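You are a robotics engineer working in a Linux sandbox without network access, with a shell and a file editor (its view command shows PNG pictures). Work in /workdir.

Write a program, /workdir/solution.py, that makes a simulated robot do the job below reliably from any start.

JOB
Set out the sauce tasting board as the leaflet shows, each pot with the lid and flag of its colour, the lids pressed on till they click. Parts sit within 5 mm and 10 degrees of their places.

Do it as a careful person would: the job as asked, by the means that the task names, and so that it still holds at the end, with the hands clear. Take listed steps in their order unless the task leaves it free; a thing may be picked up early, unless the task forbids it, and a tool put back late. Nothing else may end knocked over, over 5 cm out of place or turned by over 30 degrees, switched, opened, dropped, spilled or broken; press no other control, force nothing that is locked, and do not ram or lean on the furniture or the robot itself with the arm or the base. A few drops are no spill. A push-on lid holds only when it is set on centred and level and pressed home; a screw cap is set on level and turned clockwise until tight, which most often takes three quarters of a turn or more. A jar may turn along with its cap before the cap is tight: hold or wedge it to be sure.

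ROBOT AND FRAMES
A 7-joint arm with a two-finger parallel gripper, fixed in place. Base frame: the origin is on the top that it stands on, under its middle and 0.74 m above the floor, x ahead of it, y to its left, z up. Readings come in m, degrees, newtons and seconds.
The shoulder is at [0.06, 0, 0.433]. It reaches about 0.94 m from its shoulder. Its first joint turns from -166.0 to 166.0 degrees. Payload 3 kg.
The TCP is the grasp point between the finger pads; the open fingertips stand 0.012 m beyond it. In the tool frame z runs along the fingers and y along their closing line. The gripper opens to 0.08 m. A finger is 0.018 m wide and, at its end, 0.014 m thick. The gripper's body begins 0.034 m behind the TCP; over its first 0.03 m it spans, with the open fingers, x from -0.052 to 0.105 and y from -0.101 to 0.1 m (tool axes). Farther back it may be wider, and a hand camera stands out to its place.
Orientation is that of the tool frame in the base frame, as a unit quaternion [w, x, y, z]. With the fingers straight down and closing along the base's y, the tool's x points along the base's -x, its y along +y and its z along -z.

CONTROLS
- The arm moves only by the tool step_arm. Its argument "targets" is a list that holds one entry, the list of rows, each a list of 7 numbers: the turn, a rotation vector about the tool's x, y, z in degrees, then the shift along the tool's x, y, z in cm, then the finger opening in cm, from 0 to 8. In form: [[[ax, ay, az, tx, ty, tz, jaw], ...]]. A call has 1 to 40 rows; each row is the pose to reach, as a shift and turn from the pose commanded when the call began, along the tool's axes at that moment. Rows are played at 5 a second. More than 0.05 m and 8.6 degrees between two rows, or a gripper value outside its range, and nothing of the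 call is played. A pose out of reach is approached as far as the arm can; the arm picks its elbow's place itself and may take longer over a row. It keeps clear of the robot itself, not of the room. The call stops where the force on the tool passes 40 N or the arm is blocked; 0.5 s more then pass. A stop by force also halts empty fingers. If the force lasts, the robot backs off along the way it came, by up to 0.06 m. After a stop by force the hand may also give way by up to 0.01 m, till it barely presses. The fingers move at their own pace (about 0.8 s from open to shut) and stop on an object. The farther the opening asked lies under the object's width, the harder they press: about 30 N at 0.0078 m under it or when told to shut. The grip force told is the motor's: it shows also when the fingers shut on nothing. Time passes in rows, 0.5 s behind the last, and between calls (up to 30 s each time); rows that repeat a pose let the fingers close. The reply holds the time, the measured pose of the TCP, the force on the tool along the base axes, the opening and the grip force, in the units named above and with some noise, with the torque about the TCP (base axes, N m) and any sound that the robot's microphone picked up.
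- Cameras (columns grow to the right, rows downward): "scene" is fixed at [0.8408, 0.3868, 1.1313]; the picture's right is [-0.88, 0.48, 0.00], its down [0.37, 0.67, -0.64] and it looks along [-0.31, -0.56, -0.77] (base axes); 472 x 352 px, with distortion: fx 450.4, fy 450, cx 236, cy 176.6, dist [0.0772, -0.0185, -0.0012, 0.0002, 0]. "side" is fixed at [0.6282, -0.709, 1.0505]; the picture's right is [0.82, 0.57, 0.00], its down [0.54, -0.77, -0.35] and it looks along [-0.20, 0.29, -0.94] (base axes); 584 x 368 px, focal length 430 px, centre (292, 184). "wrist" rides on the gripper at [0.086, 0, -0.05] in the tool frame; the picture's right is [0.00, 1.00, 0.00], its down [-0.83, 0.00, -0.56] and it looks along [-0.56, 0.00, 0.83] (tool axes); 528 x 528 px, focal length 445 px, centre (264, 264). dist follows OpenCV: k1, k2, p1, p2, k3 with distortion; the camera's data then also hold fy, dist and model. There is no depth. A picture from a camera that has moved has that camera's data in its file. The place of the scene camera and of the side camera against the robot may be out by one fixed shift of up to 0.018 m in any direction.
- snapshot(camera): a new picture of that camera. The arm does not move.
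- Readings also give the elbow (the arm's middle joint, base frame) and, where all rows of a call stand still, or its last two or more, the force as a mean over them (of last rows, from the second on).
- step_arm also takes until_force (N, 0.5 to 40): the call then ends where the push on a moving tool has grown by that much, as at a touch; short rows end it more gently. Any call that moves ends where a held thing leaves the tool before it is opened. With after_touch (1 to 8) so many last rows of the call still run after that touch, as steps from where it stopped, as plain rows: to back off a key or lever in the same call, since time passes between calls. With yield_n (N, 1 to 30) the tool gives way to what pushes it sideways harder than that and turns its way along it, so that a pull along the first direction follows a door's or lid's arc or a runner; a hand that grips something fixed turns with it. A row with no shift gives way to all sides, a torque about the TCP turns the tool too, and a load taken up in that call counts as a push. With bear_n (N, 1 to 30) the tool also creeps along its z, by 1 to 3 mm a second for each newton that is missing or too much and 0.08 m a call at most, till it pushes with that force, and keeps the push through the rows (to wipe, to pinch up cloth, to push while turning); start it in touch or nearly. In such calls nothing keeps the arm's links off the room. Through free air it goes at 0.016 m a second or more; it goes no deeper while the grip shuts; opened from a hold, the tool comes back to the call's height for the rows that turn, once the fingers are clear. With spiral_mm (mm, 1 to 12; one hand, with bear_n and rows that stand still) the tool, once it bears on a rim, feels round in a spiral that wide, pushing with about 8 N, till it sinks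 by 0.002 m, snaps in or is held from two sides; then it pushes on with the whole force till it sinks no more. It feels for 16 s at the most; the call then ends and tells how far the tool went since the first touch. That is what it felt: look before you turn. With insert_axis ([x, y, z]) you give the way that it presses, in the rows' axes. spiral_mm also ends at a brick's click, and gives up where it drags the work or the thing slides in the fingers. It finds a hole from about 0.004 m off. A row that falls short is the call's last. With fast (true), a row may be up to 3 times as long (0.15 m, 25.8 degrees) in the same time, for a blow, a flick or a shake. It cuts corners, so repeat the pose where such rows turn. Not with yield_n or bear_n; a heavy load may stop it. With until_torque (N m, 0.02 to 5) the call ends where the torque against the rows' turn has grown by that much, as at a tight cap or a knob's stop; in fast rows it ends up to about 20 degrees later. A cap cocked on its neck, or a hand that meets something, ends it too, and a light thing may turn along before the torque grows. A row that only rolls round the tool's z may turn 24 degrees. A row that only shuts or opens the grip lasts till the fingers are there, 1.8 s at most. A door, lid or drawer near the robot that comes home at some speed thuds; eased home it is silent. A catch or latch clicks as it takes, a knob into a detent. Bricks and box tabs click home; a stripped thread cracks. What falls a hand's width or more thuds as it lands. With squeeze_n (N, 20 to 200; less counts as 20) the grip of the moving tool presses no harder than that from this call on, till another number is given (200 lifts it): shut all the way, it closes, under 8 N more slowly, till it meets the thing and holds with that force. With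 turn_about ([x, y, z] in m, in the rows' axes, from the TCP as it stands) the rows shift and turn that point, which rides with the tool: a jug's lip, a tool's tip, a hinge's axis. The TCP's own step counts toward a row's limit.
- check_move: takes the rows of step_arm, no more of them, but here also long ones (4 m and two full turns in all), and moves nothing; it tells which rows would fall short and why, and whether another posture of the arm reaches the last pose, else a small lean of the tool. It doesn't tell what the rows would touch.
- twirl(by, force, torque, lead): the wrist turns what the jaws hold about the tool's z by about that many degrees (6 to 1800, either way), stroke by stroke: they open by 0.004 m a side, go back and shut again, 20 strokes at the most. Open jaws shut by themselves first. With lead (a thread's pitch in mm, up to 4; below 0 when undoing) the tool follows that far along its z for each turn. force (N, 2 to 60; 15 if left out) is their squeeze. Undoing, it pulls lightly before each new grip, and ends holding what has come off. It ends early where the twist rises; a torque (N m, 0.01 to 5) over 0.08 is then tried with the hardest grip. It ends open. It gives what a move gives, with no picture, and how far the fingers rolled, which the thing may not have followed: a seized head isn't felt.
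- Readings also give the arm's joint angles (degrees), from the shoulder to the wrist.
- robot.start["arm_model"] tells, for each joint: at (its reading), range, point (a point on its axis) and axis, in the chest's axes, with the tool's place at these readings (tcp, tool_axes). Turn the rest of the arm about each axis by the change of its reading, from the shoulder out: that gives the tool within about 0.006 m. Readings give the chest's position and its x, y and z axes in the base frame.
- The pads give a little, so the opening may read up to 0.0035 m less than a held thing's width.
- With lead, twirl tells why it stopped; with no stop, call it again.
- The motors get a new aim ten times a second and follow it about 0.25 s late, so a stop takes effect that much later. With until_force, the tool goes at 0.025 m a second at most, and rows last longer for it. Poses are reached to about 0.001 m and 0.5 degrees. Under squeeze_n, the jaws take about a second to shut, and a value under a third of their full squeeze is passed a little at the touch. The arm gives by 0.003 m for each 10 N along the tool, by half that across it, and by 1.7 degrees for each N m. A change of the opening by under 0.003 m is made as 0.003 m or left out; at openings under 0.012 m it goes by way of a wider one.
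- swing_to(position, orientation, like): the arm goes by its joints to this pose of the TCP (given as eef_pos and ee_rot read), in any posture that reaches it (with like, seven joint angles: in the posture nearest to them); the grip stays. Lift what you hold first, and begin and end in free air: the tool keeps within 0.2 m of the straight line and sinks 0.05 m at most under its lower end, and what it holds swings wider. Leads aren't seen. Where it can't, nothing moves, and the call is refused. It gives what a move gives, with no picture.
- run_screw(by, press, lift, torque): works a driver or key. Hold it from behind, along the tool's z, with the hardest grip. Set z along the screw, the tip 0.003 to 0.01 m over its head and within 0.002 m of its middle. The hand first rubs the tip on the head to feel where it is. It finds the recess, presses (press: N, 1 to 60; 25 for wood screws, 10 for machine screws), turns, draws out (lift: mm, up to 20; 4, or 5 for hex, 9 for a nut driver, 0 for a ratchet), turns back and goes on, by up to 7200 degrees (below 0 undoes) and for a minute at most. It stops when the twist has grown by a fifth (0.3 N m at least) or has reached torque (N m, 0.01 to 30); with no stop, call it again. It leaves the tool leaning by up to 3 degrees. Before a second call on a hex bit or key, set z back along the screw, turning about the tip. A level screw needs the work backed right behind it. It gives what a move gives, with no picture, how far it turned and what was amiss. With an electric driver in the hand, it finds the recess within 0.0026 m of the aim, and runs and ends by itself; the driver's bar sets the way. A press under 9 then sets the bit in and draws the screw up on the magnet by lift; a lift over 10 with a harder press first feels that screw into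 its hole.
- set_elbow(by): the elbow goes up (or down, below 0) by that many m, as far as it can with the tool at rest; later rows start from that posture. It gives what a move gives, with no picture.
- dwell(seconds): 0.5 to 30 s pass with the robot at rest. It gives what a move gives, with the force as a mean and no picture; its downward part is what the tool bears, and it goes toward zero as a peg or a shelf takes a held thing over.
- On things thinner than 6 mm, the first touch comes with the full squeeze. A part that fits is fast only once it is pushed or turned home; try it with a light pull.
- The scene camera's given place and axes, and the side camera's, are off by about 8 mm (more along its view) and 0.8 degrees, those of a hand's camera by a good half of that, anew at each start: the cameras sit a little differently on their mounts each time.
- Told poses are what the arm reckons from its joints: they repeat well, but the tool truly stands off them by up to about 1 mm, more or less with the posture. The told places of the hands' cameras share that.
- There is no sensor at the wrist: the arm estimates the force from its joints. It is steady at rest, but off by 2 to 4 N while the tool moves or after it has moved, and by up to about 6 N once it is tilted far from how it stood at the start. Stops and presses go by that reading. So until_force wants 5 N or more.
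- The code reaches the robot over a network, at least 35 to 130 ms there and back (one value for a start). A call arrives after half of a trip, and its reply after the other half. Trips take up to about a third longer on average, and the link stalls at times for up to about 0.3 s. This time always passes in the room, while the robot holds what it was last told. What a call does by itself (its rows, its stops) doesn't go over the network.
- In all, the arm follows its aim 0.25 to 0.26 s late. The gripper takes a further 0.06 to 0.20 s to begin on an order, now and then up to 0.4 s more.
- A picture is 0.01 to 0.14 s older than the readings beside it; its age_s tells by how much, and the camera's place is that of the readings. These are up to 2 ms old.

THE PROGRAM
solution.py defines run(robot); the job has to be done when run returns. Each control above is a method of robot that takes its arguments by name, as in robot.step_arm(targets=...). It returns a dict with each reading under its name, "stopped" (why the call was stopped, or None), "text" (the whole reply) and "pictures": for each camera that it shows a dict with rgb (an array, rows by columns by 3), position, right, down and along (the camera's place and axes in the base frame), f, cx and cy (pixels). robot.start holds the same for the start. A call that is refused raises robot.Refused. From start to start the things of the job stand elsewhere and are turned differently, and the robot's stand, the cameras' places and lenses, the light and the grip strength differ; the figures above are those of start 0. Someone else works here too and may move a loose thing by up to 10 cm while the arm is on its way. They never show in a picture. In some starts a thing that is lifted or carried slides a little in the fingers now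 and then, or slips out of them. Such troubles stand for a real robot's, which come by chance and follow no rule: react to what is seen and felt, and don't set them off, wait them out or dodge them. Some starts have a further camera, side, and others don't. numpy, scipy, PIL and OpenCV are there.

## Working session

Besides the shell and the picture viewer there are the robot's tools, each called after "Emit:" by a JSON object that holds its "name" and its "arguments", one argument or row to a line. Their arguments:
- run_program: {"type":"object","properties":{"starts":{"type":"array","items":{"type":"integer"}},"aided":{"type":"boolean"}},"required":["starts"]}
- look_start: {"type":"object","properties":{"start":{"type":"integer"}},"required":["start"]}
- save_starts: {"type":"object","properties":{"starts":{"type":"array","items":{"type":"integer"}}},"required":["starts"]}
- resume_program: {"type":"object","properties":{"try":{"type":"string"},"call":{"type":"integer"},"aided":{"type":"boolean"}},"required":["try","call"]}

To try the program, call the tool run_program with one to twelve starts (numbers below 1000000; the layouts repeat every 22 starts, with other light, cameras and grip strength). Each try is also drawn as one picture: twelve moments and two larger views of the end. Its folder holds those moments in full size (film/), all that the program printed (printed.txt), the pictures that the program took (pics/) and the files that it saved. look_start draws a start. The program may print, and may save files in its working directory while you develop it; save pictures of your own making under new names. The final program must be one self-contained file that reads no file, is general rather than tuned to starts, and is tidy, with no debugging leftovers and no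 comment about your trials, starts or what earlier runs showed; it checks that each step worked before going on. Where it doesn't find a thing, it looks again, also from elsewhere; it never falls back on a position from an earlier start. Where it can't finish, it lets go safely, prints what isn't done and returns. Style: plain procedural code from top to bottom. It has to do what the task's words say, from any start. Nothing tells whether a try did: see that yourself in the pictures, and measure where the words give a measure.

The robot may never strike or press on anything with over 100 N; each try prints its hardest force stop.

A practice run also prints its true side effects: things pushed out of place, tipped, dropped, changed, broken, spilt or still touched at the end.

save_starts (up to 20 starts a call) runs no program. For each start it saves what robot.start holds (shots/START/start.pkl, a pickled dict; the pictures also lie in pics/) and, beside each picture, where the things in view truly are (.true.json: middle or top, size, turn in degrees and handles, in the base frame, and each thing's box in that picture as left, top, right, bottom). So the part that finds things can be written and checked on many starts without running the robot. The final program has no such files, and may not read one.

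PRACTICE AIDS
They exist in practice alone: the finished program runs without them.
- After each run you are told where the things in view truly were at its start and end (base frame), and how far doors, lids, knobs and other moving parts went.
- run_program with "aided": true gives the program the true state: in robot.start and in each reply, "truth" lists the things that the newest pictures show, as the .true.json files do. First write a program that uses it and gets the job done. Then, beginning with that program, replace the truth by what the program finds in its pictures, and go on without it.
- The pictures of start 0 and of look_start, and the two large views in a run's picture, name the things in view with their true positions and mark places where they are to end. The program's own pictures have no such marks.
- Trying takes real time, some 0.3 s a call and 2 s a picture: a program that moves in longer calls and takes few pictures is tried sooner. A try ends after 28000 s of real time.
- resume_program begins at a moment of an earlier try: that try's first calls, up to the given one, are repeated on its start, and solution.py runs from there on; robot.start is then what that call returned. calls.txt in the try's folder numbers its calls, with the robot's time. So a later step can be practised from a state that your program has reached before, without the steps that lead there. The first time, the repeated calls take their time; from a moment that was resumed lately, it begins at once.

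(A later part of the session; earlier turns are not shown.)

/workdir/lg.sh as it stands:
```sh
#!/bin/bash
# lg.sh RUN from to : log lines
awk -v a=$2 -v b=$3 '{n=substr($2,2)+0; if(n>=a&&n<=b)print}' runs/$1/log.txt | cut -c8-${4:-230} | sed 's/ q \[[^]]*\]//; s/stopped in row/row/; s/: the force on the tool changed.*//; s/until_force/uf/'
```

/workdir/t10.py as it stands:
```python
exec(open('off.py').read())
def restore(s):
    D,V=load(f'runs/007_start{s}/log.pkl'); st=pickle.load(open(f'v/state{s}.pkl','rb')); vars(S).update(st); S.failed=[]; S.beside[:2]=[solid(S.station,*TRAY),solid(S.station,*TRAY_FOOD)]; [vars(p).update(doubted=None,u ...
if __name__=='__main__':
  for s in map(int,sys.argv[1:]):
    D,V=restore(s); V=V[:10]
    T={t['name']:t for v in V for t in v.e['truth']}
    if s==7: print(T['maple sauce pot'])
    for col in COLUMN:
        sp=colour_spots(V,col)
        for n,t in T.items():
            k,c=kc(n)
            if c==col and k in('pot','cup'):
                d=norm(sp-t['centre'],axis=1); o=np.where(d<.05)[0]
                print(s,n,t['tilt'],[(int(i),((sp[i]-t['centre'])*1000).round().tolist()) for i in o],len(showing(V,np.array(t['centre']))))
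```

Emit:
{"name": "run_program", "arguments": {
  "starts": [112,113,114,115,116,117,118,119,120,121,122,123],
  "aided": true
}}

```text
start 112: the program ran to its end; ended at 724 s after 383 calls; force stops 0; side effects: none; picture: runs/025_start112/film.png
truly, at the start (base frame, m): maple sauce pot middle [0.45, -0.722, 0.031], turned -170.0 degrees; yellow flag middle [0.44, -0.326, 0.05], turned 90.0 degrees; ginger sauce pot middle [0.319, -0.687, 0.031], turned 35.0 degrees; orange flag middle [0.44, -0.462, 0.05], turned 90.0 degrees; chilli sauce pot middle [0.504, -0.574, 0.027], turned -112.0 degrees; red flag middle [0.44, -0.258, 0.05], turned 90.0 degrees; herb sauce pot middle [0.156, -0.638, 0.027], turned -173.0 degrees; green flag middle [0.44, -0.394, 0.05], turned 90.0 degrees; celery cup middle [0.24, -0.597, 0.055], turned 90.0 degrees; carrot cup middle [0.208, -0.722, 0.055], turned -131.0 degrees; board handle middle [0.238, -0.12, 0.046], turned 90.0 degrees; board handle middle [0.238, -0.04, 0.046], turned 90.0 degrees; yellow pot lid middle [0.355, -0.123, 0.016], turned 90.0 degrees; orange pot lid middle [0.471, -0.165, 0.016], turned 145.0 degrees; red pot lid middle [0.355, -0.033, 0.016], turned 90.0 degrees; green pot lid middle [0.445, -0.001, 0.016], turned 147.0 degrees
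truly, at the end (base frame, m): maple sauce pot middle [0.317, -0.468, 0.043], turned 11.0 degrees; yellow flag middle [0.269, -0.469, 0.062], turned -90.0 degrees; ginger sauce pot middle [0.318, -0.396, 0.043], turned 43.0 degrees; orange flag middle [0.269, -0.397, 0.062], turned 90.0 degrees; chilli sauce pot middle [0.317, -0.325, 0.043], turned 155.0 degrees; red flag middle [0.269, -0.325, 0.062], turned 90.0 degrees; herb sauce pot middle [0.318, -0.252, 0.043], turned -118.0 degrees; green flag middle [0.267, -0.253, 0.062], turned 90.0 degrees; celery cup middle [0.227, -0.433, 0.067], turned 115.0 degrees; carrot cup middle [0.227, -0.288, 0.067], turned 172.0 degrees; board handle middle [0.274, -0.204, 0.058], turned 89.0 degrees; board handle middle [0.275, -0.517, 0.058], turned 90.0 degrees; yellow pot lid middle [0.317, -0.468, 0.062], turned -155.0 degrees; orange pot lid middle [0.318, -0.396, 0.062], turned -120.0 degrees; red pot lid middle [0.317, -0.325, 0.062], turned 78.0 degrees; green pot lid middle [0.318, -0.252, 0.062], turned 89.0 degrees
The board is set out.

start 113: the program ran to its end; ended at 722 s after 385 calls; force stops 0; side effects: none; picture: runs/025_start113/film.png
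truly, at the start (base frame, m): maple sauce pot middle [0.443, -0.732, 0.031], turned -163.0 degrees; yellow flag middle [0.44, -0.326, 0.05], turned 90.0 degrees; ginger sauce pot middle [0.405, -0.644, 0.031], turned -91.0 degrees; orange flag middle [0.44, -0.462, 0.05], turned 90.0 degrees; chilli sauce pot middle [0.429, -0.568, 0.031], turned -131.0 degrees; red flag middle [0.44, -0.258, 0.05], turned 90.0 degrees; herb sauce pot middle [0.34, -0.577, 0.031], turned 83.0 degrees; green flag middle [0.44, -0.394, 0.05], turned 90.0 degrees; celery cup middle [0.26, -0.605, 0.055], turned 0.0 degrees; carrot cup middle [0.197, -0.66, 0.055], turned -6.0 degrees; board handle middle [0.238, -0.12, 0.046], turned 90.0 degrees; board handle middle [0.238, -0.04, 0.046], turned 90.0 degrees; yellow pot lid middle [0.36, -0.148, 0.016], turned 89.0 degrees; orange pot lid middle [0.501, -0.191, 0.013], turned -64.0 degrees; red pot lid middle [0.355, -0.033, 0.016], turned 90.0 degrees; green pot lid middle [0.503, -0.021, 0.013], turned -49.0 degrees
truly, at the end (base frame, m): maple sauce pot middle [0.316, -0.468, 0.043], turned 66.0 degrees; yellow flag middle [0.269, -0.468, 0.062], turned -90.0 degrees; ginger sauce pot middle [0.317, -0.396, 0.043], turned -107.0 degrees; orange flag middle [0.271, -0.396, 0.062], turned -90.0 degrees; chilli sauce pot middle [0.317, -0.325, 0.043], turned -127.0 degrees; red flag middle [0.271, -0.324, 0.062], turned 90.0 degrees; herb sauce pot middle [0.317, -0.252, 0.043], turned -19.0 degrees; green flag middle [0.267, -0.253, 0.062], turned 90.0 degrees; celery cup middle [0.228, -0.432, 0.067], turned -21.0 degrees; carrot cup middle [0.228, -0.288, 0.067], turned 12.0 degrees; board handle middle [0.276, -0.205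, 0.058], turned 90.0 degrees; board handle middle [0.276, -0.516, 0.058], turned 90.0 degrees; yellow pot lid middle [0.316, -0.468, 0.062], turned -175.0 degrees; orange pot lid middle [0.317, -0.396, 0.062], turned 43.0 degrees; red pot lid middle [0.317, -0.325, 0.062], turned 82.0 degrees; green pot lid middle [0.317, -0.252, 0.062], turned 72.0 degrees
The board is set out.

start 114: the program ran to its end; ended at 685 s after 350 calls; force stops 0; side effects: fl pot3 on the floor; picture: runs/025_start114/film.png
truly, at the start (base frame, m): maple sauce pot middle [0.513, -0.707, 0.031], turned 42.0 degrees; yellow flag middle [0.49, -0.326, 0.05], turned 90.0 degrees; ginger sauce pot middle [0.364, -0.737, 0.031], turned -113.0 degrees; orange flag middle [0.49, -0.462, 0.05], turned 90.0 degrees; chilli sauce pot middle [0.556, -0.466, 0.026], turned -70.0 degrees; red flag middle [0.49, -0.258, 0.05], turned 90.0 degrees; herb sauce pot middle [0.558, -0.298, 0.026], turned 22.0 degrees; green flag middle [0.49, -0.394, 0.05], turned 90.0 degrees; celery cup middle [0.376, -0.585, 0.055], turned 137.0 degrees; carrot cup middle [0.17, -0.722, 0.022], turned 84.0 degrees; board handle middle [0.288, -0.12, 0.046], turned 90.0 degrees; board handle middle [0.288, -0.04, 0.046], turned 90.0 degrees; yellow pot lid middle [0.405, -0.123, 0.016], turned 90.0 degrees; orange pot lid middle [0.543, -0.122, 0.015], turned 106.0 degrees; red pot lid middle [0.39, -0.034, 0.016], turned 21.0 degrees; green pot lid middle [0.55, 0.001, 0.012], turned -20.0 degrees
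truly, at the end (base frame, m): maple sauce pot middle [0.367, -0.469, 0.043], turned 161.0 degrees; yellow flag middle [0.49, -0.326, 0.05], turned 90.0 degrees; ginger sauce pot middle [0.367, -0.395, 0.043], turned -116.0 degrees; orange flag middle [0.49, -0.462, 0.05], turned 90.0 degrees; chilli sauce pot middle [0.367, -0.325, 0.043], turned 98.0 degrees; red flag middle [0.49, -0.258, 0.05], turned 90.0 degrees; herb sauce pot middle [1.502, 0.336, -0.717], turned -162.0 degrees; green flag middle [0.49, -0.394, 0.05], turned 90.0 degrees; celery cup middle [0.376, -0.585, 0.055], turned 137.0 degrees; carrot cup middle [0.17, -0.722, 0.022], turned 84.0 degrees; board handle middle [0.288, -0.12, 0.046], turned 90.0 degrees; board handle middle [0.288, -0.04, 0.046], turned 90.0 degrees; yellow pot lid middle [0.405, -0.123, 0.016], turned 90.0 degrees; orange pot lid middle [0.543, -0.122, 0.015], turned 106.0 degrees; red pot lid middle [0.39, -0.034, 0.016], turned 21.0 degrees; green pot lid middle [0.55, 0.001, 0.012], turned -20.0 degrees
Not done: green pot, yellow lid, orange lid, red lid, green lid, yellow flag, orange flag, red flag, green flag, green cup, orange cup, black handle, black handle

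start 115: the program ran to its end; ended at 778 s after 401 calls; force stops 0; side effects: none; picture: runs/025_start115/film.png
truly, at the start (base frame, m): maple sauce pot middle [0.486, -0.728, 0.031], turned 82.0 degrees; yellow flag middle [0.44, -0.326, 0.05], turned 90.0 degrees; ginger sauce pot middle [0.485, -0.568, 0.031], turned 146.0 degrees; orange flag middle [0.44, -0.462, 0.05], turned 90.0 degrees; chilli sauce pot middle [0.489, -0.273, 0.031], turned 175.0 degrees; red flag middle [0.44, -0.258, 0.05], turned 90.0 degrees; herb sauce pot middle [0.395, -0.499, 0.031], turned -1.0 degrees; green flag middle [0.44, -0.394, 0.05], turned 90.0 degrees; celery cup middle [0.334, -0.591, 0.055], turned -45.0 degrees; carrot cup middle [0.26, -0.708, 0.055], turned -35.0 degrees; board handle middle [0.238, -0.12, 0.046], turned 90.0 degrees; board handle middle [0.238, -0.04, 0.046], turned 90.0 degrees; yellow pot lid middle [0.355, -0.123, 0.016], turned 90.0 degrees; orange pot lid middle [0.457, -0.182, 0.016], turned -119.0 degrees; red pot lid middle [0.31, 0.031, 0.013], turned 30.0 degrees; green pot lid middle [0.493, 0.007, 0.012], turned -74.0 degrees
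truly, at the end (base frame, m): maple sauce pot middle [0.317, -0.469, 0.043], turned -143.0 degrees; yellow flag middle [0.27, -0.468, 0.062], turned -90.0 degrees; ginger sauce pot middle [0.317, -0.396, 0.043], turned 134.0 degrees; orange flag middle [0.269, -0.396, 0.062], turned 90.0 degrees; chilli sauce pot middle [0.318, -0.324, 0.043], turned 64.0 degrees; red flag middle [0.267, -0.324, 0.062], turned 90.0 degrees; herb sauce pot middle [0.317, -0.252, 0.043], turned 72.0 degrees; green flag middle [0.271, -0.253, 0.062], turned 90.0 degrees; celery cup middle [0.227, -0.433, 0.067], turned 3.0 degrees; carrot cup middle [0.226, -0.288, 0.067], turned -30.0 degrees; board handle middle [0.276, -0.516, 0.058], turned 90.0 degrees; board handle middle [0.275, -0.204, 0.058], turned 90.0 degrees; yellow pot lid middle [0.317, -0.469, 0.062], turned -159.0 degrees; orange pot lid middle [0.317, -0.396, 0.062], turned 119.0 degrees; red pot lid middle [0.318, -0.324, 0.062], turned -122.0 degrees; green pot lid middle [0.317, -0.252, 0.062], turned 10.0 degrees
The board is set out.

start 116: the program ran to its end; ended at 703 s after 382 calls; force stops 0; side effects: none; picture: runs/025_start116/film.png
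truly, at the start (base frame, m): maple sauce pot middle [0.508, -0.691, 0.026], turned -39.0 degrees; yellow flag middle [0.44, -0.326, 0.05], turned 90.0 degrees; ginger sauce pot middle [0.152, -0.672, 0.026], turned -3.0 degrees; orange flag middle [0.44, -0.462, 0.05], turned 90.0 degrees; chilli sauce pot middle [0.504, -0.509, 0.027], turned 64.0 degrees; red flag middle [0.44, -0.258, 0.05], turned 90.0 degrees; herb sauce pot middle [0.405, -0.586, 0.031], turned -100.0 degrees; green flag middle [0.44, -0.394, 0.05], turned 90.0 degrees; celery cup middle [0.197, -0.582, 0.055], turned -175.0 degrees; carrot cup middle [0.284, -0.735, 0.055], turned -69.0 degrees; board handle middle [0.238, -0.12, 0.046], turned 90.0 degrees; board handle middle [0.238, -0.04, 0.046], turned 90.0 degrees; yellow pot lid middle [0.349, -0.131, 0.016], turned 176.0 degrees; orange pot lid middle [0.504, -0.357, 0.013], turned -54.0 degrees; red pot lid middle [0.359, -0.046, 0.016], turned 178.0 degrees; green pot lid middle [0.477, -0.029, 0.016], turned -128.0 degrees
truly, at the end (base frame, m): maple sauce pot middle [0.318, -0.469, 0.043], turned 80.0 degrees; yellow flag middle [0.27, -0.469, 0.062], turned -90.0 degrees; ginger sauce pot middle [0.316, -0.396, 0.043], turned -32.0 degrees; orange flag middle [0.271, -0.397, 0.062], turned 90.0 degrees; chilli sauce pot middle [0.317, -0.324, 0.043], turned 22.0 degrees; red flag middle [0.269, -0.324, 0.062], turned 90.0 degrees; herb sauce pot middle [0.317, -0.252, 0.043], turned -149.0 degrees; green flag middle [0.267, -0.252, 0.062], turned 90.0 degrees; celery cup middle [0.227, -0.433, 0.067], turned -137.0 degrees; carrot cup middle [0.227, -0.288, 0.067], turned -156.0 degrees; board handle middle [0.276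, -0.204, 0.058], turned 90.0 degrees; board handle middle [0.274, -0.516, 0.058], turned -90.0 degrees; yellow pot lid middle [0.318, -0.469, 0.062], turned 107.0 degrees; orange pot lid middle [0.316, -0.396, 0.062], turned 100.0 degrees; red pot lid middle [0.317, -0.324, 0.062], turned 104.0 degrees; green pot lid middle [0.317, -0.252, 0.062], turned 129.0 degrees
The board is set out.

start 117: the program ran to its end; ended at 803 s after 408 calls; force stops 0; side effects: none; picture: runs/025_start117/film.png
truly, at the start (base frame, m): maple sauce pot middle [0.388, -0.718, 0.031], turned -170.0 degrees; yellow flag middle [0.44, -0.326, 0.05], turned 90.0 degrees; ginger sauce pot middle [0.506, -0.446, 0.026], turned -156.0 degrees; orange flag middle [0.44, -0.462, 0.05], turned 90.0 degrees; chilli sauce pot middle [0.245, -0.609, 0.031], turned -121.0 degrees; red flag middle [0.44, -0.258, 0.05], turned 90.0 degrees; herb sauce pot middle [0.452, -0.541, 0.031], turned -8.0 degrees; green flag middle [0.44, -0.394, 0.05], turned 90.0 degrees; celery cup middle [0.263, -0.797, 0.021], turned -179.0 degrees; carrot cup middle [0.24, -0.685, 0.055], turned 90.0 degrees; board handle middle [0.238, -0.12, 0.046], turned 90.0 degrees; board handle middle [0.238, -0.04, 0.046], turned 90.0 degrees; yellow pot lid middle [0.341, -0.109, 0.016], turned -5.0 degrees; orange pot lid middle [0.472, -0.14, 0.016], turned -160.0 degrees; red pot lid middle [0.388, 0.023, 0.015], turned 9.0 degrees; green pot lid middle [0.474, -0.008, 0.016], turned -61.0 degrees
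truly, at the end (base frame, m): maple sauce pot middle [0.317, -0.468, 0.043], turned -176.0 degrees; yellow flag middle [0.269, -0.468, 0.062], turned -90.0 degrees; ginger sauce pot middle [0.317, -0.395, 0.043], turned 13.0 degrees; orange flag middle [0.269, -0.396, 0.062], turned 90.0 degrees; chilli sauce pot middle [0.317, -0.324, 0.043], turned 162.0 degrees; red flag middle [0.269, -0.325, 0.062], turned 90.0 degrees; herb sauce pot middle [0.317, -0.252, 0.043], turned -2.0 degrees; green flag middle [0.267, -0.252, 0.062], turned 89.0 degrees; celery cup middle [0.226, -0.432, 0.067], turned 37.0 degrees; carrot cup middle [0.227, -0.288, 0.067], turned 115.0 degrees; board handle middle [0.276, -0.205, 0.058], turned 90.0 degrees; board handle middle [0.276, -0.516, 0.058], turned -90.0 degrees; yellow pot lid middle [0.317, -0.468, 0.062], turned 15.0 degrees; orange pot lid middle [0.317, -0.395, 0.062], turned 102.0 degrees; red pot lid middle [0.317, -0.324, 0.062], turned 71.0 degrees; green pot lid middle [0.317, -0.252, 0.062], turned -121.0 degrees
The board is set out.

start 118: the program ran to its end; ended at 577 s after 309 calls; force stops 0; side effects: none; picture: runs/025_start118/film.png
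truly, at the start (base frame, m): maple sauce pot middle [0.74, 0.522, 0.031], turned -80.0 degrees; yellow flag middle [0.376, 0.49, 0.05], turned 180.0 degrees; ginger sauce pot middle [0.72, 0.231, 0.031], turned 86.0 degrees; orange flag middle [0.512, 0.49, 0.05], turned 180.0 degrees; chilli sauce pot middle [0.619, 0.501, 0.031], turned -92.0 degrees; red flag middle [0.308, 0.49, 0.05], turned 180.0 degrees; herb sauce pot middle [0.666, 0.435, 0.031], turned 1.0 degrees; green flag middle [0.444, 0.49, 0.05], turned 180.0 degrees; celery cup middle [0.752, 0.43, 0.055], turned -12.0 degrees; carrot cup middle [0.838, 0.337, 0.022], turned 104.0 degrees; board handle middle [0.17, 0.288, 0.046], turned 180.0 degrees; board handle middle [0.09, 0.288, 0.046], turned 180.0 degrees; yellow pot lid middle [0.173, 0.405, 0.016], turned 180.0 degrees; orange pot lid middle [0.198, 0.542, 0.015], turned 136.0 degrees; red pot lid middle [0.074, 0.399, 0.016], turned -46.0 degrees; green pot lid middle [0.054, 0.501, 0.016], turned -150.0 degrees
truly, at the end (base frame, m): maple sauce pot middle [0.519, 0.368, 0.043], turned 146.0 degrees; yellow flag middle [0.376, 0.49, 0.05], turned 180.0 degrees; ginger sauce pot middle [0.446, 0.367, 0.043], turned 108.0 degrees; orange flag middle [0.512, 0.49, 0.05], turned 180.0 degrees; chilli sauce pot middle [0.374, 0.367, 0.043], turned -92.0 degrees; red flag middle [0.206, 0.475, 0.012], turned 30.0 degrees; herb sauce pot middle [0.302, 0.368, 0.043], turned 97.0 degrees; green flag middle [0.079, 0.477, 0.012], turned 29.0 degrees; celery cup middle [0.752, 0.43, 0.055], turned -12.0 degrees; carrot cup middle [0.838, 0.339, 0.022], turned 103.0 degrees; board handle middle [0.17, 0.288, 0.046], turned 180.0 degrees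; board handle middle [0.09, 0.288, 0.046], turned 180.0 degrees; yellow pot lid middle [0.519, 0.368, 0.062], turned 12.0 degrees; orange pot lid middle [0.446, 0.367, 0.062], turned 93.0 degrees; red pot lid middle [0.374, 0.367, 0.062], turned 82.0 degrees; green pot lid middle [0.499, 0.441, 0.016], turned -155.0 degrees
Not done: green lid, yellow flag, orange flag, red flag, green flag, green cup, orange cup, black handle, black handle

start 119: the program ran to its end; ended at 822 s after 422 calls; force stops 0; side effects: none; picture: runs/025_start119/film.png
truly, at the start (base frame, m): maple sauce pot middle [0.461, -0.707, 0.031], turned 114.0 degrees; yellow flag middle [0.44, -0.326, 0.05], turned 90.0 degrees; ginger sauce pot middle [0.364, -0.728, 0.031], turned 133.0 degrees; orange flag middle [0.44, -0.462, 0.05], turned 90.0 degrees; chilli sauce pot middle [0.469, -0.558, 0.031], turned -133.0 degrees; red flag middle [0.44, -0.258, 0.05], turned 90.0 degrees; herb sauce pot middle [0.503, -0.425, 0.027], turned -147.0 degrees; green flag middle [0.44, -0.394, 0.05], turned 90.0 degrees; celery cup middle [0.124, -0.707, 0.021], turned -106.0 degrees; carrot cup middle [0.268, -0.684, 0.055], turned -99.0 degrees; board handle middle [0.238, -0.12, 0.046], turned 90.0 degrees; board handle middle [0.238, -0.04, 0.046], turned 90.0 degrees; yellow pot lid middle [0.368, -0.108, 0.016], turned 147.0 degrees; orange pot lid middle [0.499, -0.144, 0.014], turned -89.0 degrees; red pot lid middle [0.3, 0.024, 0.015], turned -139.0 degrees; green pot lid middle [0.469, 0.032, 0.012], turned 29.0 degrees
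truly, at the end (base frame, m): maple sauce pot middle [0.317, -0.469, 0.043], turned 134.0 degrees; yellow flag middle [0.271, -0.468, 0.062], turned -90.0 degrees; ginger sauce pot middle [0.318, -0.396, 0.043], turned 159.0 degrees; orange flag middle [0.269, -0.396, 0.062], turned 90.0 degrees; chilli sauce pot middle [0.318, -0.324, 0.043], turned -115.0 degrees; red flag middle [0.27, -0.325, 0.062], turned 90.0 degrees; herb sauce pot middle [0.318, -0.252, 0.043], turned 2.0 degrees; green flag middle [0.267, -0.252, 0.062], turned 90.0 degrees; celery cup middle [0.226, -0.432, 0.067], turned -168.0 degrees; carrot cup middle [0.227, -0.288, 0.067], turned -156.0 degrees; board handle middle [0.275, -0.516, 0.058], turned -90.0 degrees; board handle middle [0.276, -0.204, 0.058], turned 90.0 degrees; yellow pot lid middle [0.317, -0.469, 0.062], turned -91.0 degrees; orange pot lid middle [0.318, -0.396, 0.062], turned 14.0 degrees; red pot lid middle [0.318, -0.324, 0.062], turned 79.0 degrees; green pot lid middle [0.318, -0.252, 0.062], turned 67.0 degrees
The board is set out.

start 120: the program ran to its end; ended at 913 s after 442 calls; force stops 0; side effects: none; picture: runs/025_start120/film.png
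truly, at the start (base frame, m): maple sauce pot middle [0.456, -0.666, 0.031], turned -29.0 degrees; yellow flag middle [0.44, -0.326, 0.05], turned 90.0 degrees; ginger sauce pot middle [0.176, -0.759, 0.026], turned -81.0 degrees; orange flag middle [0.44, -0.462, 0.05], turned 90.0 degrees; chilli sauce pot middle [0.424, -0.531, 0.031], turned 140.0 degrees; red flag middle [0.44, -0.258, 0.05], turned 90.0 degrees; herb sauce pot middle [0.305, -0.785, 0.023], turned -7.0 degrees; green flag middle [0.44, -0.394, 0.05], turned 90.0 degrees; celery cup middle [0.175, -0.623, 0.055], turned 176.0 degrees; carrot cup middle [0.173, -0.685, 0.055], turned 92.0 degrees; board handle middle [0.238, -0.12, 0.046], turned 90.0 degrees; board handle middle [0.238, -0.04, 0.046], turned 90.0 degrees; yellow pot lid middle [0.438, -0.075, 0.016], turned -69.0 degrees; orange pot lid middle [0.485, -0.192, 0.016], turned 102.0 degrees; red pot lid middle [0.319, 0.029, 0.013], turned -153.0 degrees; green pot lid middle [0.495, 0.022, 0.011], turned -108.0 degrees
truly, at the end (base frame, m): maple sauce pot middle [0.317, -0.469, 0.043], turned -29.0 degrees; yellow flag middle [0.268, -0.468, 0.062], turned 91.0 degrees; ginger sauce pot middle [0.316, -0.396, 0.043], turned 20.0 degrees; orange flag middle [0.268, -0.396, 0.062], turned 91.0 degrees; chilli sauce pot middle [0.315, -0.323, 0.043], turned 175.0 degrees; red flag middle [0.265, -0.324, 0.062], turned 90.0 degrees; herb sauce pot middle [0.315, -0.252, 0.043], turned -163.0 degrees; green flag middle [0.267, -0.252, 0.062], turned 90.0 degrees; celery cup middle [0.226, -0.432, 0.067], turned -140.0 degrees; carrot cup middle [0.225, -0.289, 0.067], turned 43.0 degrees; board handle middle [0.272, -0.204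, 0.058], turned 90.0 degrees; board handle middle [0.274, -0.516, 0.058], turned -90.0 degrees; yellow pot lid middle [0.317, -0.469, 0.062], turned -9.0 degrees; orange pot lid middle [0.316, -0.396, 0.062], turned 61.0 degrees; red pot lid middle [0.315, -0.323, 0.062], turned 62.0 degrees; green pot lid middle [0.315, -0.252, 0.062], turned -29.0 degrees
The board is set out.

start 121: the program ran to its end; ended at 836 s after 421 calls; force stops 0; side effects: none; picture: runs/025_start121/film.png
truly, at the start (base frame, m): maple sauce pot middle [0.726, -0.15, 0.031], turned 19.0 degrees; yellow flag middle [0.542, 0.081, 0.05], turned 135.0 degrees; ginger sauce pot middle [0.602, -0.428, 0.023], turned 131.0 degrees; orange flag middle [0.638, -0.015, 0.05], turned 135.0 degrees; chilli sauce pot middle [0.633, 0.084, 0.026], turned 139.0 degrees; red flag middle [0.494, 0.129, 0.05], turned 135.0 degrees; herb sauce pot middle [0.704, 0.012, 0.026], turned -41.0 degrees; green flag middle [0.59, 0.033, 0.05], turned 135.0 degrees; celery cup middle [0.622, -0.237, 0.055], turned 24.0 degrees; carrot cup middle [0.722, -0.265, 0.055], turned -43.0 degrees; board handle middle [0.253, 0.084, 0.046], turned 135.0 degrees; board handle middle [0.197, 0.14, 0.046], turned 135.0 degrees; yellow pot lid middle [0.338, 0.164, 0.016], turned 135.0 degrees; orange pot lid middle [0.455, 0.202, 0.016], turned -76.0 degrees; red pot lid middle [0.257, 0.26, 0.016], turned -120.0 degrees; green pot lid middle [0.339, 0.344, 0.013], turned 65.0 degrees
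truly, at the end (base frame, m): maple sauce pot middle [0.555, -0.107, 0.043], turned 126.0 degrees; yellow flag middle [0.523, -0.139, 0.062], turned -45.0 degrees; ginger sauce pot middle [0.504, -0.056, 0.043], turned -137.0 degrees; orange flag middle [0.47, -0.091, 0.062], turned 135.0 degrees; chilli sauce pot middle [0.453, -0.005, 0.043], turned -49.0 degrees; red flag middle [0.421, -0.037, 0.062], turned 135.0 degrees; herb sauce pot middle [0.402, 0.047, 0.043], turned 87.0 degrees; green flag middle [0.372, 0.012, 0.062], turned 135.0 degrees; celery cup middle [0.466, -0.145, 0.067], turned 46.0 degrees; carrot cup middle [0.364, -0.042, 0.067], turned -103.0 degrees; board handle middle [0.56, -0.17, 0.058], turned 135.0 degrees; board handle middle [0.339, 0.05, 0.058], turned 135.0 degrees; yellow pot lid middle [0.555, -0.107, 0.062], turned 25.0 degrees; orange pot lid middle [0.504, -0.056, 0.062], turned 0.0 degrees; red pot lid middle [0.453, -0.005, 0.062], turned 100.0 degrees; green pot lid middle [0.402, 0.047, 0.062], turned 169.0 degrees
The board is set out.

start 122: the program ran to its end; ended at 818 s after 410 calls; force stops 0; side effects: none; picture: runs/025_start122/film.png
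truly, at the start (base frame, m): maple sauce pot middle [0.413, -0.719, 0.031], turned -25.0 degrees; yellow flag middle [0.44, -0.326, 0.05], turned 90.0 degrees; ginger sauce pot middle [0.527, -0.482, 0.022], turned 100.0 degrees; orange flag middle [0.44, -0.462, 0.05], turned 90.0 degrees; chilli sauce pot middle [0.457, -0.562, 0.031], turned -85.0 degrees; red flag middle [0.44, -0.258, 0.05], turned 90.0 degrees; herb sauce pot middle [0.506, -0.733, 0.026], turned -47.0 degrees; green flag middle [0.44, -0.394, 0.05], turned 90.0 degrees; celery cup middle [0.314, -0.655, 0.055], turned -77.0 degrees; carrot cup middle [0.234, -0.579, 0.055], turned 54.0 degrees; board handle middle [0.238, -0.12, 0.046], turned 90.0 degrees; board handle middle [0.238, -0.04, 0.046], turned 90.0 degrees; yellow pot lid middle [0.355, -0.123, 0.016], turned 90.0 degrees; orange pot lid middle [0.451, -0.079, 0.016], turned 2.0 degrees; red pot lid middle [0.237, 0.023, 0.017], turned -176.0 degrees; green pot lid middle [0.467, 0.021, 0.014], turned -114.0 degrees
truly, at the end (base frame, m): maple sauce pot middle [0.318, -0.468, 0.043], turned -16.0 degrees; yellow flag middle [0.267, -0.469, 0.062], turned -90.0 degrees; ginger sauce pot middle [0.317, -0.396, 0.043], turned -144.0 degrees; orange flag middle [0.269, -0.396, 0.062], turned 90.0 degrees; chilli sauce pot middle [0.317, -0.323, 0.043], turned -53.0 degrees; red flag middle [0.267, -0.324, 0.062], turned 90.0 degrees; herb sauce pot middle [0.317, -0.252, 0.043], turned 120.0 degrees; green flag middle [0.269, -0.252, 0.062], turned 90.0 degrees; celery cup middle [0.228, -0.432, 0.067], turned -90.0 degrees; carrot cup middle [0.228, -0.288, 0.067], turned 81.0 degrees; board handle middle [0.275, -0.516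, 0.058], turned 90.0 degrees; board handle middle [0.276, -0.204, 0.058], turned 90.0 degrees; yellow pot lid middle [0.318, -0.468, 0.062], turned -155.0 degrees; orange pot lid middle [0.317, -0.396, 0.062], turned 79.0 degrees; red pot lid middle [0.317, -0.323, 0.062], turned 81.0 degrees; green pot lid middle [0.317, -0.252, 0.062], turned -76.0 degrees
The board is set out.

start 123: the program ran to its end; ended at 922 s after 444 calls; force stops 0; side effects: none; picture: runs/025_start123/film.png
truly, at the start (base frame, m): maple sauce pot middle [0.522, -0.634, 0.022], turned -91.0 degrees; yellow flag middle [0.44, -0.326, 0.05], turned 90.0 degrees; ginger sauce pot middle [0.356, -0.739, 0.031], turned 31.0 degrees; orange flag middle [0.44, -0.462, 0.05], turned 90.0 degrees; chilli sauce pot middle [0.506, -0.517, 0.026], turned -124.0 degrees; red flag middle [0.44, -0.258, 0.05], turned 90.0 degrees; herb sauce pot middle [0.404, -0.598, 0.031], turned -28.0 degrees; green flag middle [0.44, -0.394, 0.05], turned 90.0 degrees; celery cup middle [0.304, -0.614, 0.055], turned -79.0 degrees; carrot cup middle [0.202, -0.717, 0.055], turned 52.0 degrees; board handle middle [0.238, -0.12, 0.046], turned 90.0 degrees; board handle middle [0.238, -0.04, 0.046], turned 90.0 degrees; yellow pot lid middle [0.332, -0.136, 0.016], turned 1.0 degrees; orange pot lid middle [0.497, -0.345, 0.014], turned 129.0 degrees; red pot lid middle [0.352, 0.007, 0.016], turned 35.0 degrees; green pot lid middle [0.475, -0.184, 0.016], turned 20.0 degrees
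truly, at the end (base frame, m): maple sauce pot middle [0.317, -0.468, 0.043], turned 80.0 degrees; yellow flag middle [0.269, -0.466, 0.062], turned -90.0 degrees; ginger sauce pot middle [0.317, -0.396, 0.043], turned -177.0 degrees; orange flag middle [0.269, -0.397, 0.062], turned 90.0 degrees; chilli sauce pot middle [0.317, -0.324, 0.043], turned -59.0 degrees; red flag middle [0.267, -0.324, 0.062], turned 90.0 degrees; herb sauce pot middle [0.317, -0.252, 0.043], turned -29.0 degrees; green flag middle [0.267, -0.252, 0.062], turned 90.0 degrees; celery cup middle [0.226, -0.432, 0.067], turned -50.0 degrees; carrot cup middle [0.226, -0.288, 0.067], turned 76.0 degrees; board handle middle [0.275, -0.516, 0.058], turned 90.0 degrees; board handle middle [0.275, -0.204, 0.058], turned 90.0 degrees; yellow pot lid middle [0.317, -0.468, 0.062], turned -99.0 degrees; orange pot lid middle [0.317, -0.396, 0.062], turned -79.0 degrees; red pot lid middle [0.317, -0.324, 0.062], turned -10.0 degrees; green pot lid middle [0.317, -0.252, 0.062], turned -91.0 degrees
The board is set out.
```

```bash
cd /workdir; grep -v " \. " runs/025_start114/log.txt | grep -E "PLAN|!" | cut -c1-170 | head -30; for s in runs/025_*; do echo $s $(grep -E '!|PARK' $s/log.txt | grep -v " \. " | sed -E 's/^ *[0-9.]+ #([0-9]+) +/\1:/' | cut -c1-34 | tr '\n' '|'); done
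```

```text
  43.7 #33 == PLAN orange_pot final cost 0.2 lean 12,12 
  98.3 #49 == PLAN green_pot final cost 0.4 lean 6,12 
 122.3 #58  !lose green_pot
 188.4 #98 == PLAN red_pot final cost 0.5 lean 11,12 
 281.1 #145 == PLAN yellow_pot final cost 1.0 lean 24,24 
runs/025_start112 111:!chaos orange_lid|114:!lose orange_lid|184:== PLAN green_flag PARK cost 2|
runs/025_start113 109:!chaos orange_lid|112:!lose orange_lid|185:== PLAN orange_flag PARK cost |
runs/025_start114 58:!lose green_pot|
runs/025_start115 111:!chaos orange_lid|114:!lose orange_lid|178:== PLAN red_flag PARK cost 22.|293:!confirm green_cup -0.53 LOST |
runs/025_start116 109:!chaos green_lid|112:!lose green_lid|182:== PLAN yellow_flag PARK cost |
runs/025_start117 110:!chaos orange_lid|113:!lose orange_lid|181:== PLAN green_flag PARK cost 2|298:== PLAN green_cup PARK cost 13|313:== PLAN green_cup PARK cost 7.|
runs/025_start118 79:== PLAN yellow_pot PARK cost 14|118:!chaos green_lid|121:!lose green_lid|192:== PLAN green_flag PARK cost 2|208:== PLAN red_flag PARK cost 21.|
runs/025_start119 110:!chaos orange_lid|113:!lose orange_lid|179:== PLAN green_flag PARK cost 2|282:!lose green_flag|309:== PLAN green_cup PARK cost 12|322:== PLAN green_cup PARK cost 6.|
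runs/025_start120 82:== PLAN green_pot PARK cost 13.|123:!chaos yellow_lid|126:!lose yellow_lid|197:== PLAN green_flag PARK cost 2|217:!confirm yellow_lid -0.05 LOST|249:!confirm yellow_flag -0.06 LOS|314:!lose green_flag|
runs/025_start121 87:== PLAN orange_pot PARK cost 6.|128:!chaos orange_lid|131:!lose orange_lid|207:== PLAN yellow_flag PARK cost |
runs/025_start122 65:== PLAN orange_pot PARK cost 20|97:== PLAN green_pot PARK cost 9.8|137:!chaos orange_lid|140:!lose orange_lid|207:== PLAN red_flag PARK cost 21.|
runs/025_start123 43:!lose orange_pot|43:!travel failed|43:!insert orange_pot pecks -1 |87:== PLAN yellow_pot PARK cost 8.|118:== PLAN orange_pot PARK cost 1|160:!chaos green_lid|163:!lose green_lid|236:== PLAN green_flag PARK cost 2|
```

```bash
cd /workdir && ./lg.sh 025_start114 49 64 260; ls runs/025_start114/pics | sed -n 1,60p | tr '\n' ' '; grep -E "^ *(55|56|57|58)\b" runs/025_start114/calls.txt | cut -c1-700
```

```text
#49  confirm orange_pot 0.18 at [367 -396 43] tilt 0 err [0.2 -0.8 -0.1] ttilt 0 moved [-0.0 0.5 0.4] inplace 
#49 == PLAN green_pot final cost 0.4 lean 6,12 
#51   . step_ 22  [526.8 -324.3 139.4] F [-1 -0 0] w63.6  
#52   . step_ 8  [569.9 -296.9 97.5] F [-1 -0 1] w63.6  
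#54  confirm green_pot 0.37 at [559 -299 26] tilt 19 err [0.5 -0.6 0.3] ttilt 19 moved [-0.6 0.2 0.0]  
#55  . step_ 15 {'uf': 9} [562.9 -299.9 37.9] F [-1 -1 0] w63.6  
#56  . step_ 7 {'squeeze_n': 20} [563.0 -299.8 37.9] F [-1 -1 1] w49.6  
#58  . step_ 24  [543.1 -299.7 131.2] F [-2 -1 1] w30.3 !STOP row 15: the held thing left the tool; the commanded pose is now the measured one 
#58  !lose green_pot
#59  . step_ 7  [543.2 -299.7 131.1] F [-1 -1 1] w43.3  ['heard: thud, thud']
#60  . step_ 6  [550.6 -296.0 190.6] F [-0 -1 0] w43.3  
#62  . step_ 23  [565.6 -257.8 298.6] F [-1 -0 -1] w79.9  
#63  . step_ 16  [574.6 -229.8 299.4] F [-1 -2 0] w79.9  
000_scene.json 000_scene.png 000_side.json 000_side.png 000_wrist.json 000_wrist.png 005_wrist.json 005_wrist.png 008_wrist.json 008_wrist.png 012_wrist.json 012_wrist.png 017_wrist.json 017_wrist.png 022_wrist.json 022_wrist.png 025_wrist.json 025_wrist.png 029_wrist.json 029_wrist.png 032_wrist.json 032_wrist.png 036_wrist.json 036_wrist.png 039_wrist.json 039_wrist.png 045_wrist.json 045_wrist.png 053_wrist.json 053_wrist.png 055_wrist.json 055_wrist.png 060_wrist.json 060_wrist.png 067_wrist.json 067_wrist.png 080_wrist.json 080_wrist.png 084_wrist.json 084_wrist.png 087_wrist.json 087_wrist.png 092_wrist.json 092_wrist.png 096_wrist.json 096_wrist.png 099_wrist.json 099_wrist.png 102_wrist.json 102_wrist.png 106_wrist.json 106_wrist.png 109_wrist.json 109_wrist.png 112_wrist.json 112_wrist.png 116_wrist.json 116_wrist.png 119_wrist.json 119_wrist.png 55 115.5 s step_arm
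56 118.1 s step_arm
57 118.7 s check_move
58 122.3 s step_arm
```

View /workdir/runs/025_start114/film.png

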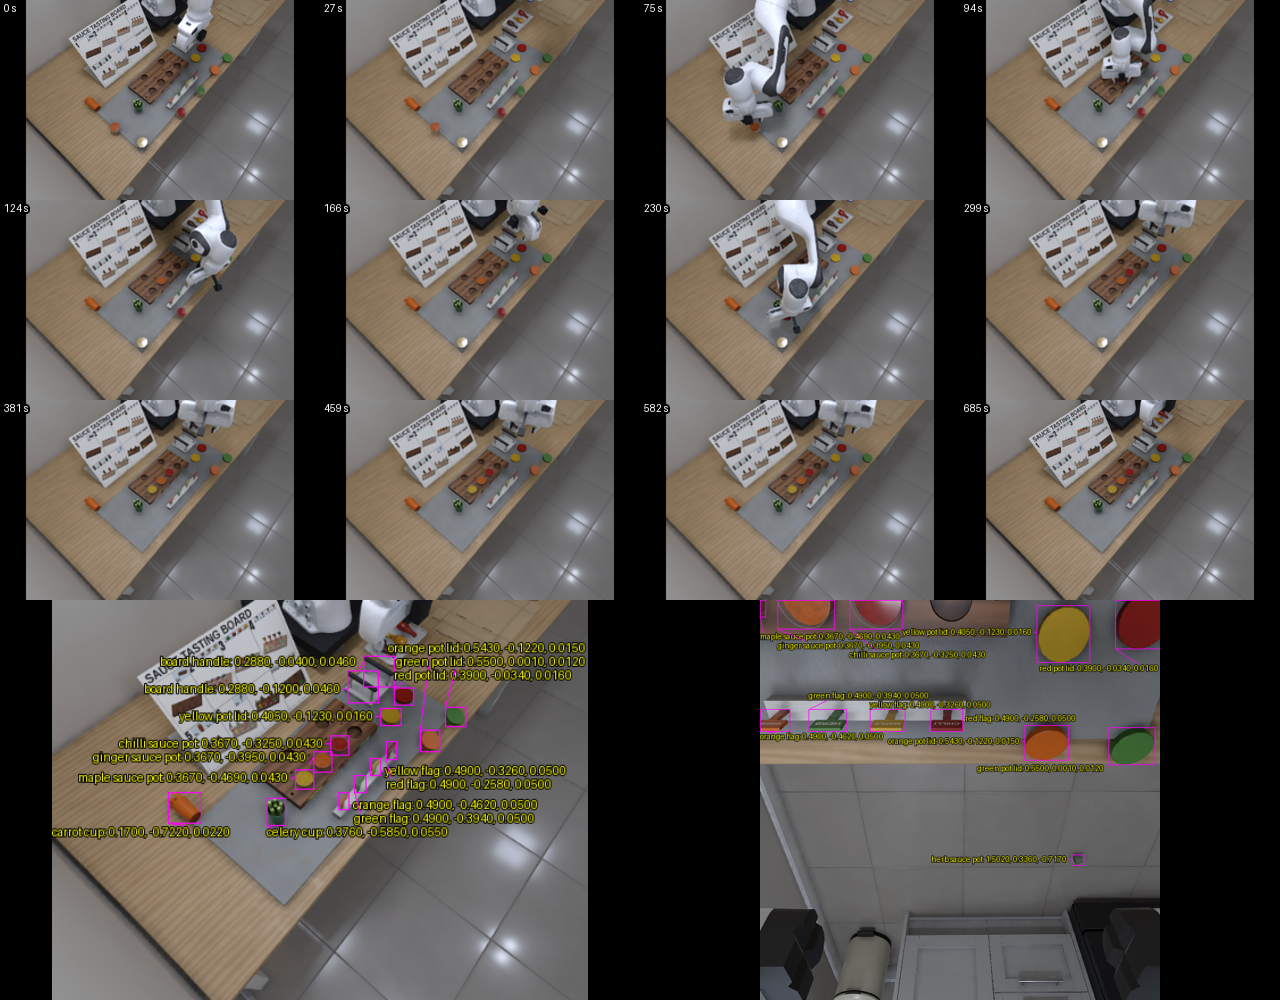

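```bash
cd /workdir && cat t57.py; cat t58.py; python3 t57.py 2>&1 | tail -40 | cut -c1-200
```

```text
import re,glob,numpy as np
for f in sorted(glob.glob('runs/*/log.txt')):
    L=open(f).read().split('\n'); B=None; part=None; last=None
    for i,l in enumerate(L):
        m=re.search(r'calibrate True.*board \[(.*?)\]\[(.*?)\]',l)
        if m: b=np.array(m[1].split(),float); a=np.radians(float(m[2].split()[2])); R=np.array([[np.cos(a),np.sin(a)],[-np.sin(a),np.cos(a)]]); B=lambda p:np.r_[R@(np.array(p.split(),float)[:2]-b[:2]),float(p.split()[2])].round().astype(int)
        m=re.search(r'PLAN (\S+)',l)
        if m: part=m[1]
        m=re.search(r' confirm \S+ \S+ at \[(.*?)\] tilt (\d+)',l)
        if m: src=m[1],m[2]
        m=re.search(r'step_.*?\[([-\d. ]+)\] F',l)
        if m: last=m[1]
        ch='!chaos' in l
        if B and part and ('pot' in part or 'cup' in part) and (ch or 'left the tool' in l and not any('!chaos' in x for x in L[i-3:i])):
            land=next((re.search(r'at \[(.*?)\] tilt (\d+)',x) for x in L[i:] if re.search(r'fit '+part+r' \d+ 0\.',x)),None)
            print(f.split('/')[1].replace('start',''),'chaos' if ch else 'slip ',part[:1]+part[-4:],'from',B(src[0])[:2],src[1],'at',B(last),'->',(B(land[1])[:2],land[2],int(np.linalg.norm((B(land[1])-B(last))[:2]))) if land else 'GONE')
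exec(open('off.py').read())
can_follow=lambda p:True
for a in sys.argv[1:]:
    run=a.replace('_','_start'); E=shots(run); o=[]
    for l in open(f'runs/{run}/log.txt'):
        m=re.search(r'#(\d+) +confirm (\w+_(?:pot|lid|cup)) ',l)
        if not m or 'inplace' in l: continue
        shot(run,int(m[1])); p=P(m[2]); u=apply(inv(S.station),heart(p.kind,p.pose))
        if u[0]<.19: continue
        S.aim=S.tool@shift(z=.06); S.held=p; S.grip=inv(p.pose)@S.aim; S.width={'pot':.051,'lid':.058,'cup':.046}[p.kind]; t0=time.time(); path=way_off(p)
        d=S.station[:3,:3].T@(path[-1]-S.aim)[:3,3]*1e3; o.append(f"{m[2][0]}{p.kind}({u[0]*1e3:.0f},{u[1]*1e3:.0f}) {d[0]:.0f},{d[1]:.0f},{d[2]:.0f} r{len(path)}")
    print(a,' | '.join(o))
019_5 slip  o_cup from [ -15 -348] 0 at [ -14 -348  109] -> (array([  -5, -340]), '0', 12)
020_44 chaos g_pot from [  70 -237] 0 at [  70 -237   83] -> (array([  70, -237]), '3', 0)
020_44 chaos g_cup from [164 213] 86 at [172 200 101] -> (array([165, 212]), '83', 13)
020_47 slip  g_pot from [  65 -217] 0 at [  65 -217   83] -> (array([  70, -218]), '3', 5)
020_47 chaos o_cup from [ -78 -300] 0 at [ -78 -300  182] -> (array([ -78, -300]), '0', 0)
020_48 chaos g_pot from [233  62] 19 at [131  79 146] -> (array([108, 112]), '1', 40)
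020_48 chaos o_cup from [-155 -362] 86 at [-169 -363   69] -> (array([-151, -388]), '85', 30)
020_50 chaos g_pot from [ 130 -226] 0 at [ 42 108  98] -> (array([ 42, 108]), '2', 0)
020_50 slip  r_pot from [ 229 -150] 23 at [ 230 -144  142] -> GONE
020_51 chaos r_pot from [ -29 -248] 0 at [ -18 -226  130] -> (array([ -18, -226]), '2', 0)
020_52 chaos g_pot from [ 110 -256] 0 at [ 110 -256   84] -> (array([  98, -250]), '1', 13)
020_52 slip  g_cup from [ 182 -278] 0 at [ 180 -279  109] -> (array([ 192, -284]), '0', 13)
020_52 slip  o_cup from [   6 -432] 84 at [ 108 -272  190] -> (array([ 184, -268]), '84', 76)
020_55 chaos g_cup from [  -2 -249] 0 at [-50 -73 144] -> (array([-48, -72]), '1', 2)
020_57 chaos o_pot from [  81 -379] 0 at [  72 -157  162] -> (array([  70, -156]), '2', 2)
020_59 slip  g_pot from [ 113 -240] 0 at [ 112 -241   84] -> (array([ 114, -233]), '1', 8)
020_59 chaos o_pot from [  55 -330] 0 at [  56 -330   84] -> (array([  55, -330]), '2', 1)
020_61 chaos o_cup from [ 200 -226] 0 at [ 200 -226  111] -> (array([ 199, -226]), '0', 1)
020_62 slip  y_pot from [ 185 -293] 0 at [ 185 -293   80] -> (array([ 185, -292]), '0', 1)
020_62 slip  y_pot from [ 185 -292] 0 at [ 185 -293   81] -> (array([ 189, -294]), '1', 4)
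020_63 chaos g_pot from [  62 -288] 0 at [  62 -288   85] -> (array([  62, -289]), '2', 1)
020_63 chaos o_cup from [  42 -378] 0 at [  42 -378  112] -> (array([  42, -425]), '87', 47)
021_103 slip  g_pot from [ 111 -240] 0 at [ 113 -188  101] -> (array([ 110, -248]), '4', 60)
021_106 slip  g_cup from [ -10 -268] 0 at [ 118 -156  128] -> (array([ 140, -185]), '86', 36)
023_17 slip  r_pot from [233  -7] 19 at [230  -6 147] -> GONE
024_0 chaos o_cup from [ -67 -313] 0 at [ -40 -202  186] -> (array([ -39, -200]), '0', 2)
024_1 chaos g_cup from [ 124 -152] 0 at [ 124 -152  184] -> (array([ 123, -152]), '0', 1)
024_11 chaos o_pot from [-152 -370] 82 at [-165 -370   64] -> (array([-153, -369]), '81', 12)
024_11 slip  g_cup from [  -3 -249] 0 at [ -15 -199  186] -> (array([   1, -236]), '0', 40)
024_11 chaos g_cup from [   2 -236] 0 at [   1 -236  112] -> (array([  -4, -240]), '0', 6)
024_13 chaos r_pot from [ 231 -156] 21 at [ 198 -156   56] -> (array([ 179, -156]), '2', 19)
024_13 chaos g_cup from [  29 -255] 0 at [  29 -255  111] -> (array([  29, -255]), '0', 0)
024_17 chaos g_pot from [ -46 -333] 0 at [ -18 -289  161] -> (array([ -18, -288]), '5', 1)
024_17 chaos g_cup from [ -34 -236] 0 at [ -34 -237  112] -> (array([ -34, -236]), '0', 1)
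024_17 slip  g_cup from [ -34 -235] 0 at [ -35 -194  187] -> (array([ -59, -308]), '85', 116)
024_19 chaos o_pot from [ 207 -100] 0 at [ 207 -135   57] -> GONE
024_6 chaos g_pot from [ 131 -226] 0 at [ 62  70 100] -> (array([62, 71]), '0', 1)
024_6 chaos g_cup from [ -77 -223] 0 at [ -63 -170  127] -> (array([ -64, -261]), '0', 91)
025_114 slip  g_pot from [233  61] 19 at [217  60 131] -> GONE
025_123 slip  o_pot from [  82 -380] 0 at [  82 -375  154] -> (array([  84, -420]), '82', 45)
```

```bash
cd /workdir && cat t14.py | head -30; python3 t58.py 025_112 025_113 025_114 025_115 025_116 025_117 025_119 025_121 025_122 025_123 023_17 020_50 020_48 024_13 024_19 024_17 021_10{0,2,3,5,7,8,9}
```

```text
__name__='x'; exec(open('t10.py').read())
from collections import Counter
def names(but): return ['table','mat','board','frack','hrack','stand','foot','post','tray','food','leaf']+[q.colour[0]+q.kind for q in S.parts if q.pose is not None and q is not but for b in part_solids(q.kind,q.pose)]
def why(p,pose,fine=False):
    spins=np.array([turn(z=a) for a in range(0,360,15 if p.kind in ROUND else 180)]); sol=obstacles(but=p); N=names(p); R=[]; nr=0
    for k,w in enumerate(ways_to_grip(p.kind,fine)):
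        tools=pose@spins@w.pose; ok=(-tools[:,2,2]>.34)&(tools[:,2,0]>-.6)&(abs(tools[:,2,1])<.75)
        if not ok.any(): continue
        J,st=postures(tools[ok])
        for i,t,j,c in zip(np.where(ok)[0],tools[ok],J,st):
            if c==np.inf: nr+=1; continue
            lifted=shift(z=.05)@t; stops=[t,t@shift(z=-.03),t@shift(z=-.06),shift(z=.025)@t,lifted,raised(lifted,.17)]
            a=gaps(swept(np.vstack(fingers(w.opening)),stops[:2]),sol); b=gaps(swept(PALM,stops),sol)
            R.append((min(a.min(),b.min()-.002),f'  way{k} b{angle_between(-w.pose[:3,2],UP):.0f} spin{i} lean{180-tilt(t):.0f} strain{c:.1f} tips {N[a.argmin()]} {a.min()*1e3:.0f} palm {N[b.argmin()]} {b.min()*1e3:.0f}'))
    print(' unreachable',nr,'reachable',len(R)); [print(r[1]) for r in sorted(R,reverse=True)[:4]]
if sys.argv[0]=='t14.py':
  for s,i in ((1,0),(7,12),(8,0),(11,14),(12,3),(12,6)):
    D,V=restore(s); p=S.parts[i]
    for q in S.parts[:i]: q.pose=S.board@q.place
    print(s,p.colour,p.kind,'base',heart(p.kind,p.pose),'station',apply(inv(S.station),heart(p.kind,p.pose))*1000,'axis',(inv(S.station)@p.pose)[:3,2])
    why(p,p.pose); 
    if i==14: why(p,S.board@p.place)
025_112 rpot(232,-215) -102,-40,50 r30 | olid(196,195) -66,0,55 r22
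025_113 olid(227,169) -97,0,95 r25 | glid(229,339) -99,40,50 r28
025_114 gpot(235,61) -105,0,110 r24 | rpot(234,-106) -104,0,110 r24
025_115 opot(210,-208) -80,-80,40 r28 | ypot(211,-368) -81,-20,40 r26 | rpot(214,87) -84,0,100 r21 | glid(219,367) -89,0,50 r18
025_116 rpot(232,-150) -102,0,110 r25 | ypot(236,-332) -106,0,50 r18 | glid(202,332) -72,40,40 r28 | olid(229,2) -99,-0,110 r24
025_117 opot(234,-86) -104,-160,50 r32 | olid(197,220) -67,-0,55 r23 | glid(199,353) -69,-60,40 r29
025_119 rpot(194,-198) 0,0,40 r6 | gpot(232,-65) -102,-180,50 r33 | olid(224,216) -94,100,50 r31 | glid(194,392) 0,0,40 r6
025_121 rpot(235,-29) -105,-0,110 r24 | gpot(234,-129) -104,-100,50 r30 | olid(190,181) 0,0,40 r6 | glid(208,364) -78,60,50 r30
025_122 opot(259,-122) -129,-0,110 r25 | gpot(234,-373) -104,0,50 r23 | glid(192,381) 0,0,40 r6
025_123 rpot(234,-157) -104,0,80 r25 | ypot(255,-275) -125,-60,50 r31 | glid(200,176) -70,60,40 r29 | olid(222,14) -92,220,50 r33
023_17 rpot(236,-7) -106,0,110 r24 | olid(209,183) -79,-0,55 r24 | glid(193,373) 0,0,40 r6
020_50 rpot(232,-149) -102,0,110 r25 | ypot(236,-331) -106,-0,50 r18 | glid(202,331) -72,40,40 r28 | olid(229,3) -99,-0,110 r24
020_48 gpot(235,61) -105,0,110 r24 | rpot(234,-106) -104,0,110 r24 | glid(225,361) -95,0,50 r18 | olid(218,238) -88,0,50 r18 | olid(198,186) -68,180,40 r32
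024_13 rpot(234,-157) -104,-80,50 r32 | ypot(255,-275) -125,-60,50 r31 | glid(200,176) -70,100,40 r28 | olid(223,14) -93,220,50 r33
024_19 ypot(207,-331) -77,60,40 r29 | opot(207,-100) -77,-140,40 r25 | olid(208,207) -78,-0,55 r23 | rlid(229,393) -99,-0,50 r18
024_17 rpot(236,-7) -106,-0,110 r24 | olid(209,183) -79,100,40 r30 | glid(193,373) 0,0,40 r6 | ocup(200,-225) -70,-0,40 r17
021_100 opot(259,-122) -129,0,110 r25 | gpot(234,-373) -104,20,50 r23 | glid(192,382) 0,0,40 r6
021_102 glid(207,374) -77,0,50 r18
021_103 rpot(193,-166) 0,0,40 r6 | glid(213,324) -83,100,40 r30
021_105 rpot(236,-7) -106,-0,110 r24 | olid(209,182) -79,120,40 r31 | glid(193,372) 0,0,40 r6 | ocup(200,-225) -70,-0,40 r17
021_107 ypot(207,-331) -77,60,40 r29 | opot(207,-100) -77,0,100 r18 | olid(208,207) -78,0,55 r23 | rlid(228,393) -98,-0,50 r18
021_108 ypot(206,-343) -76,-0,40 r17 | olid(201,211) -71,0,55 r23
021_109 
```

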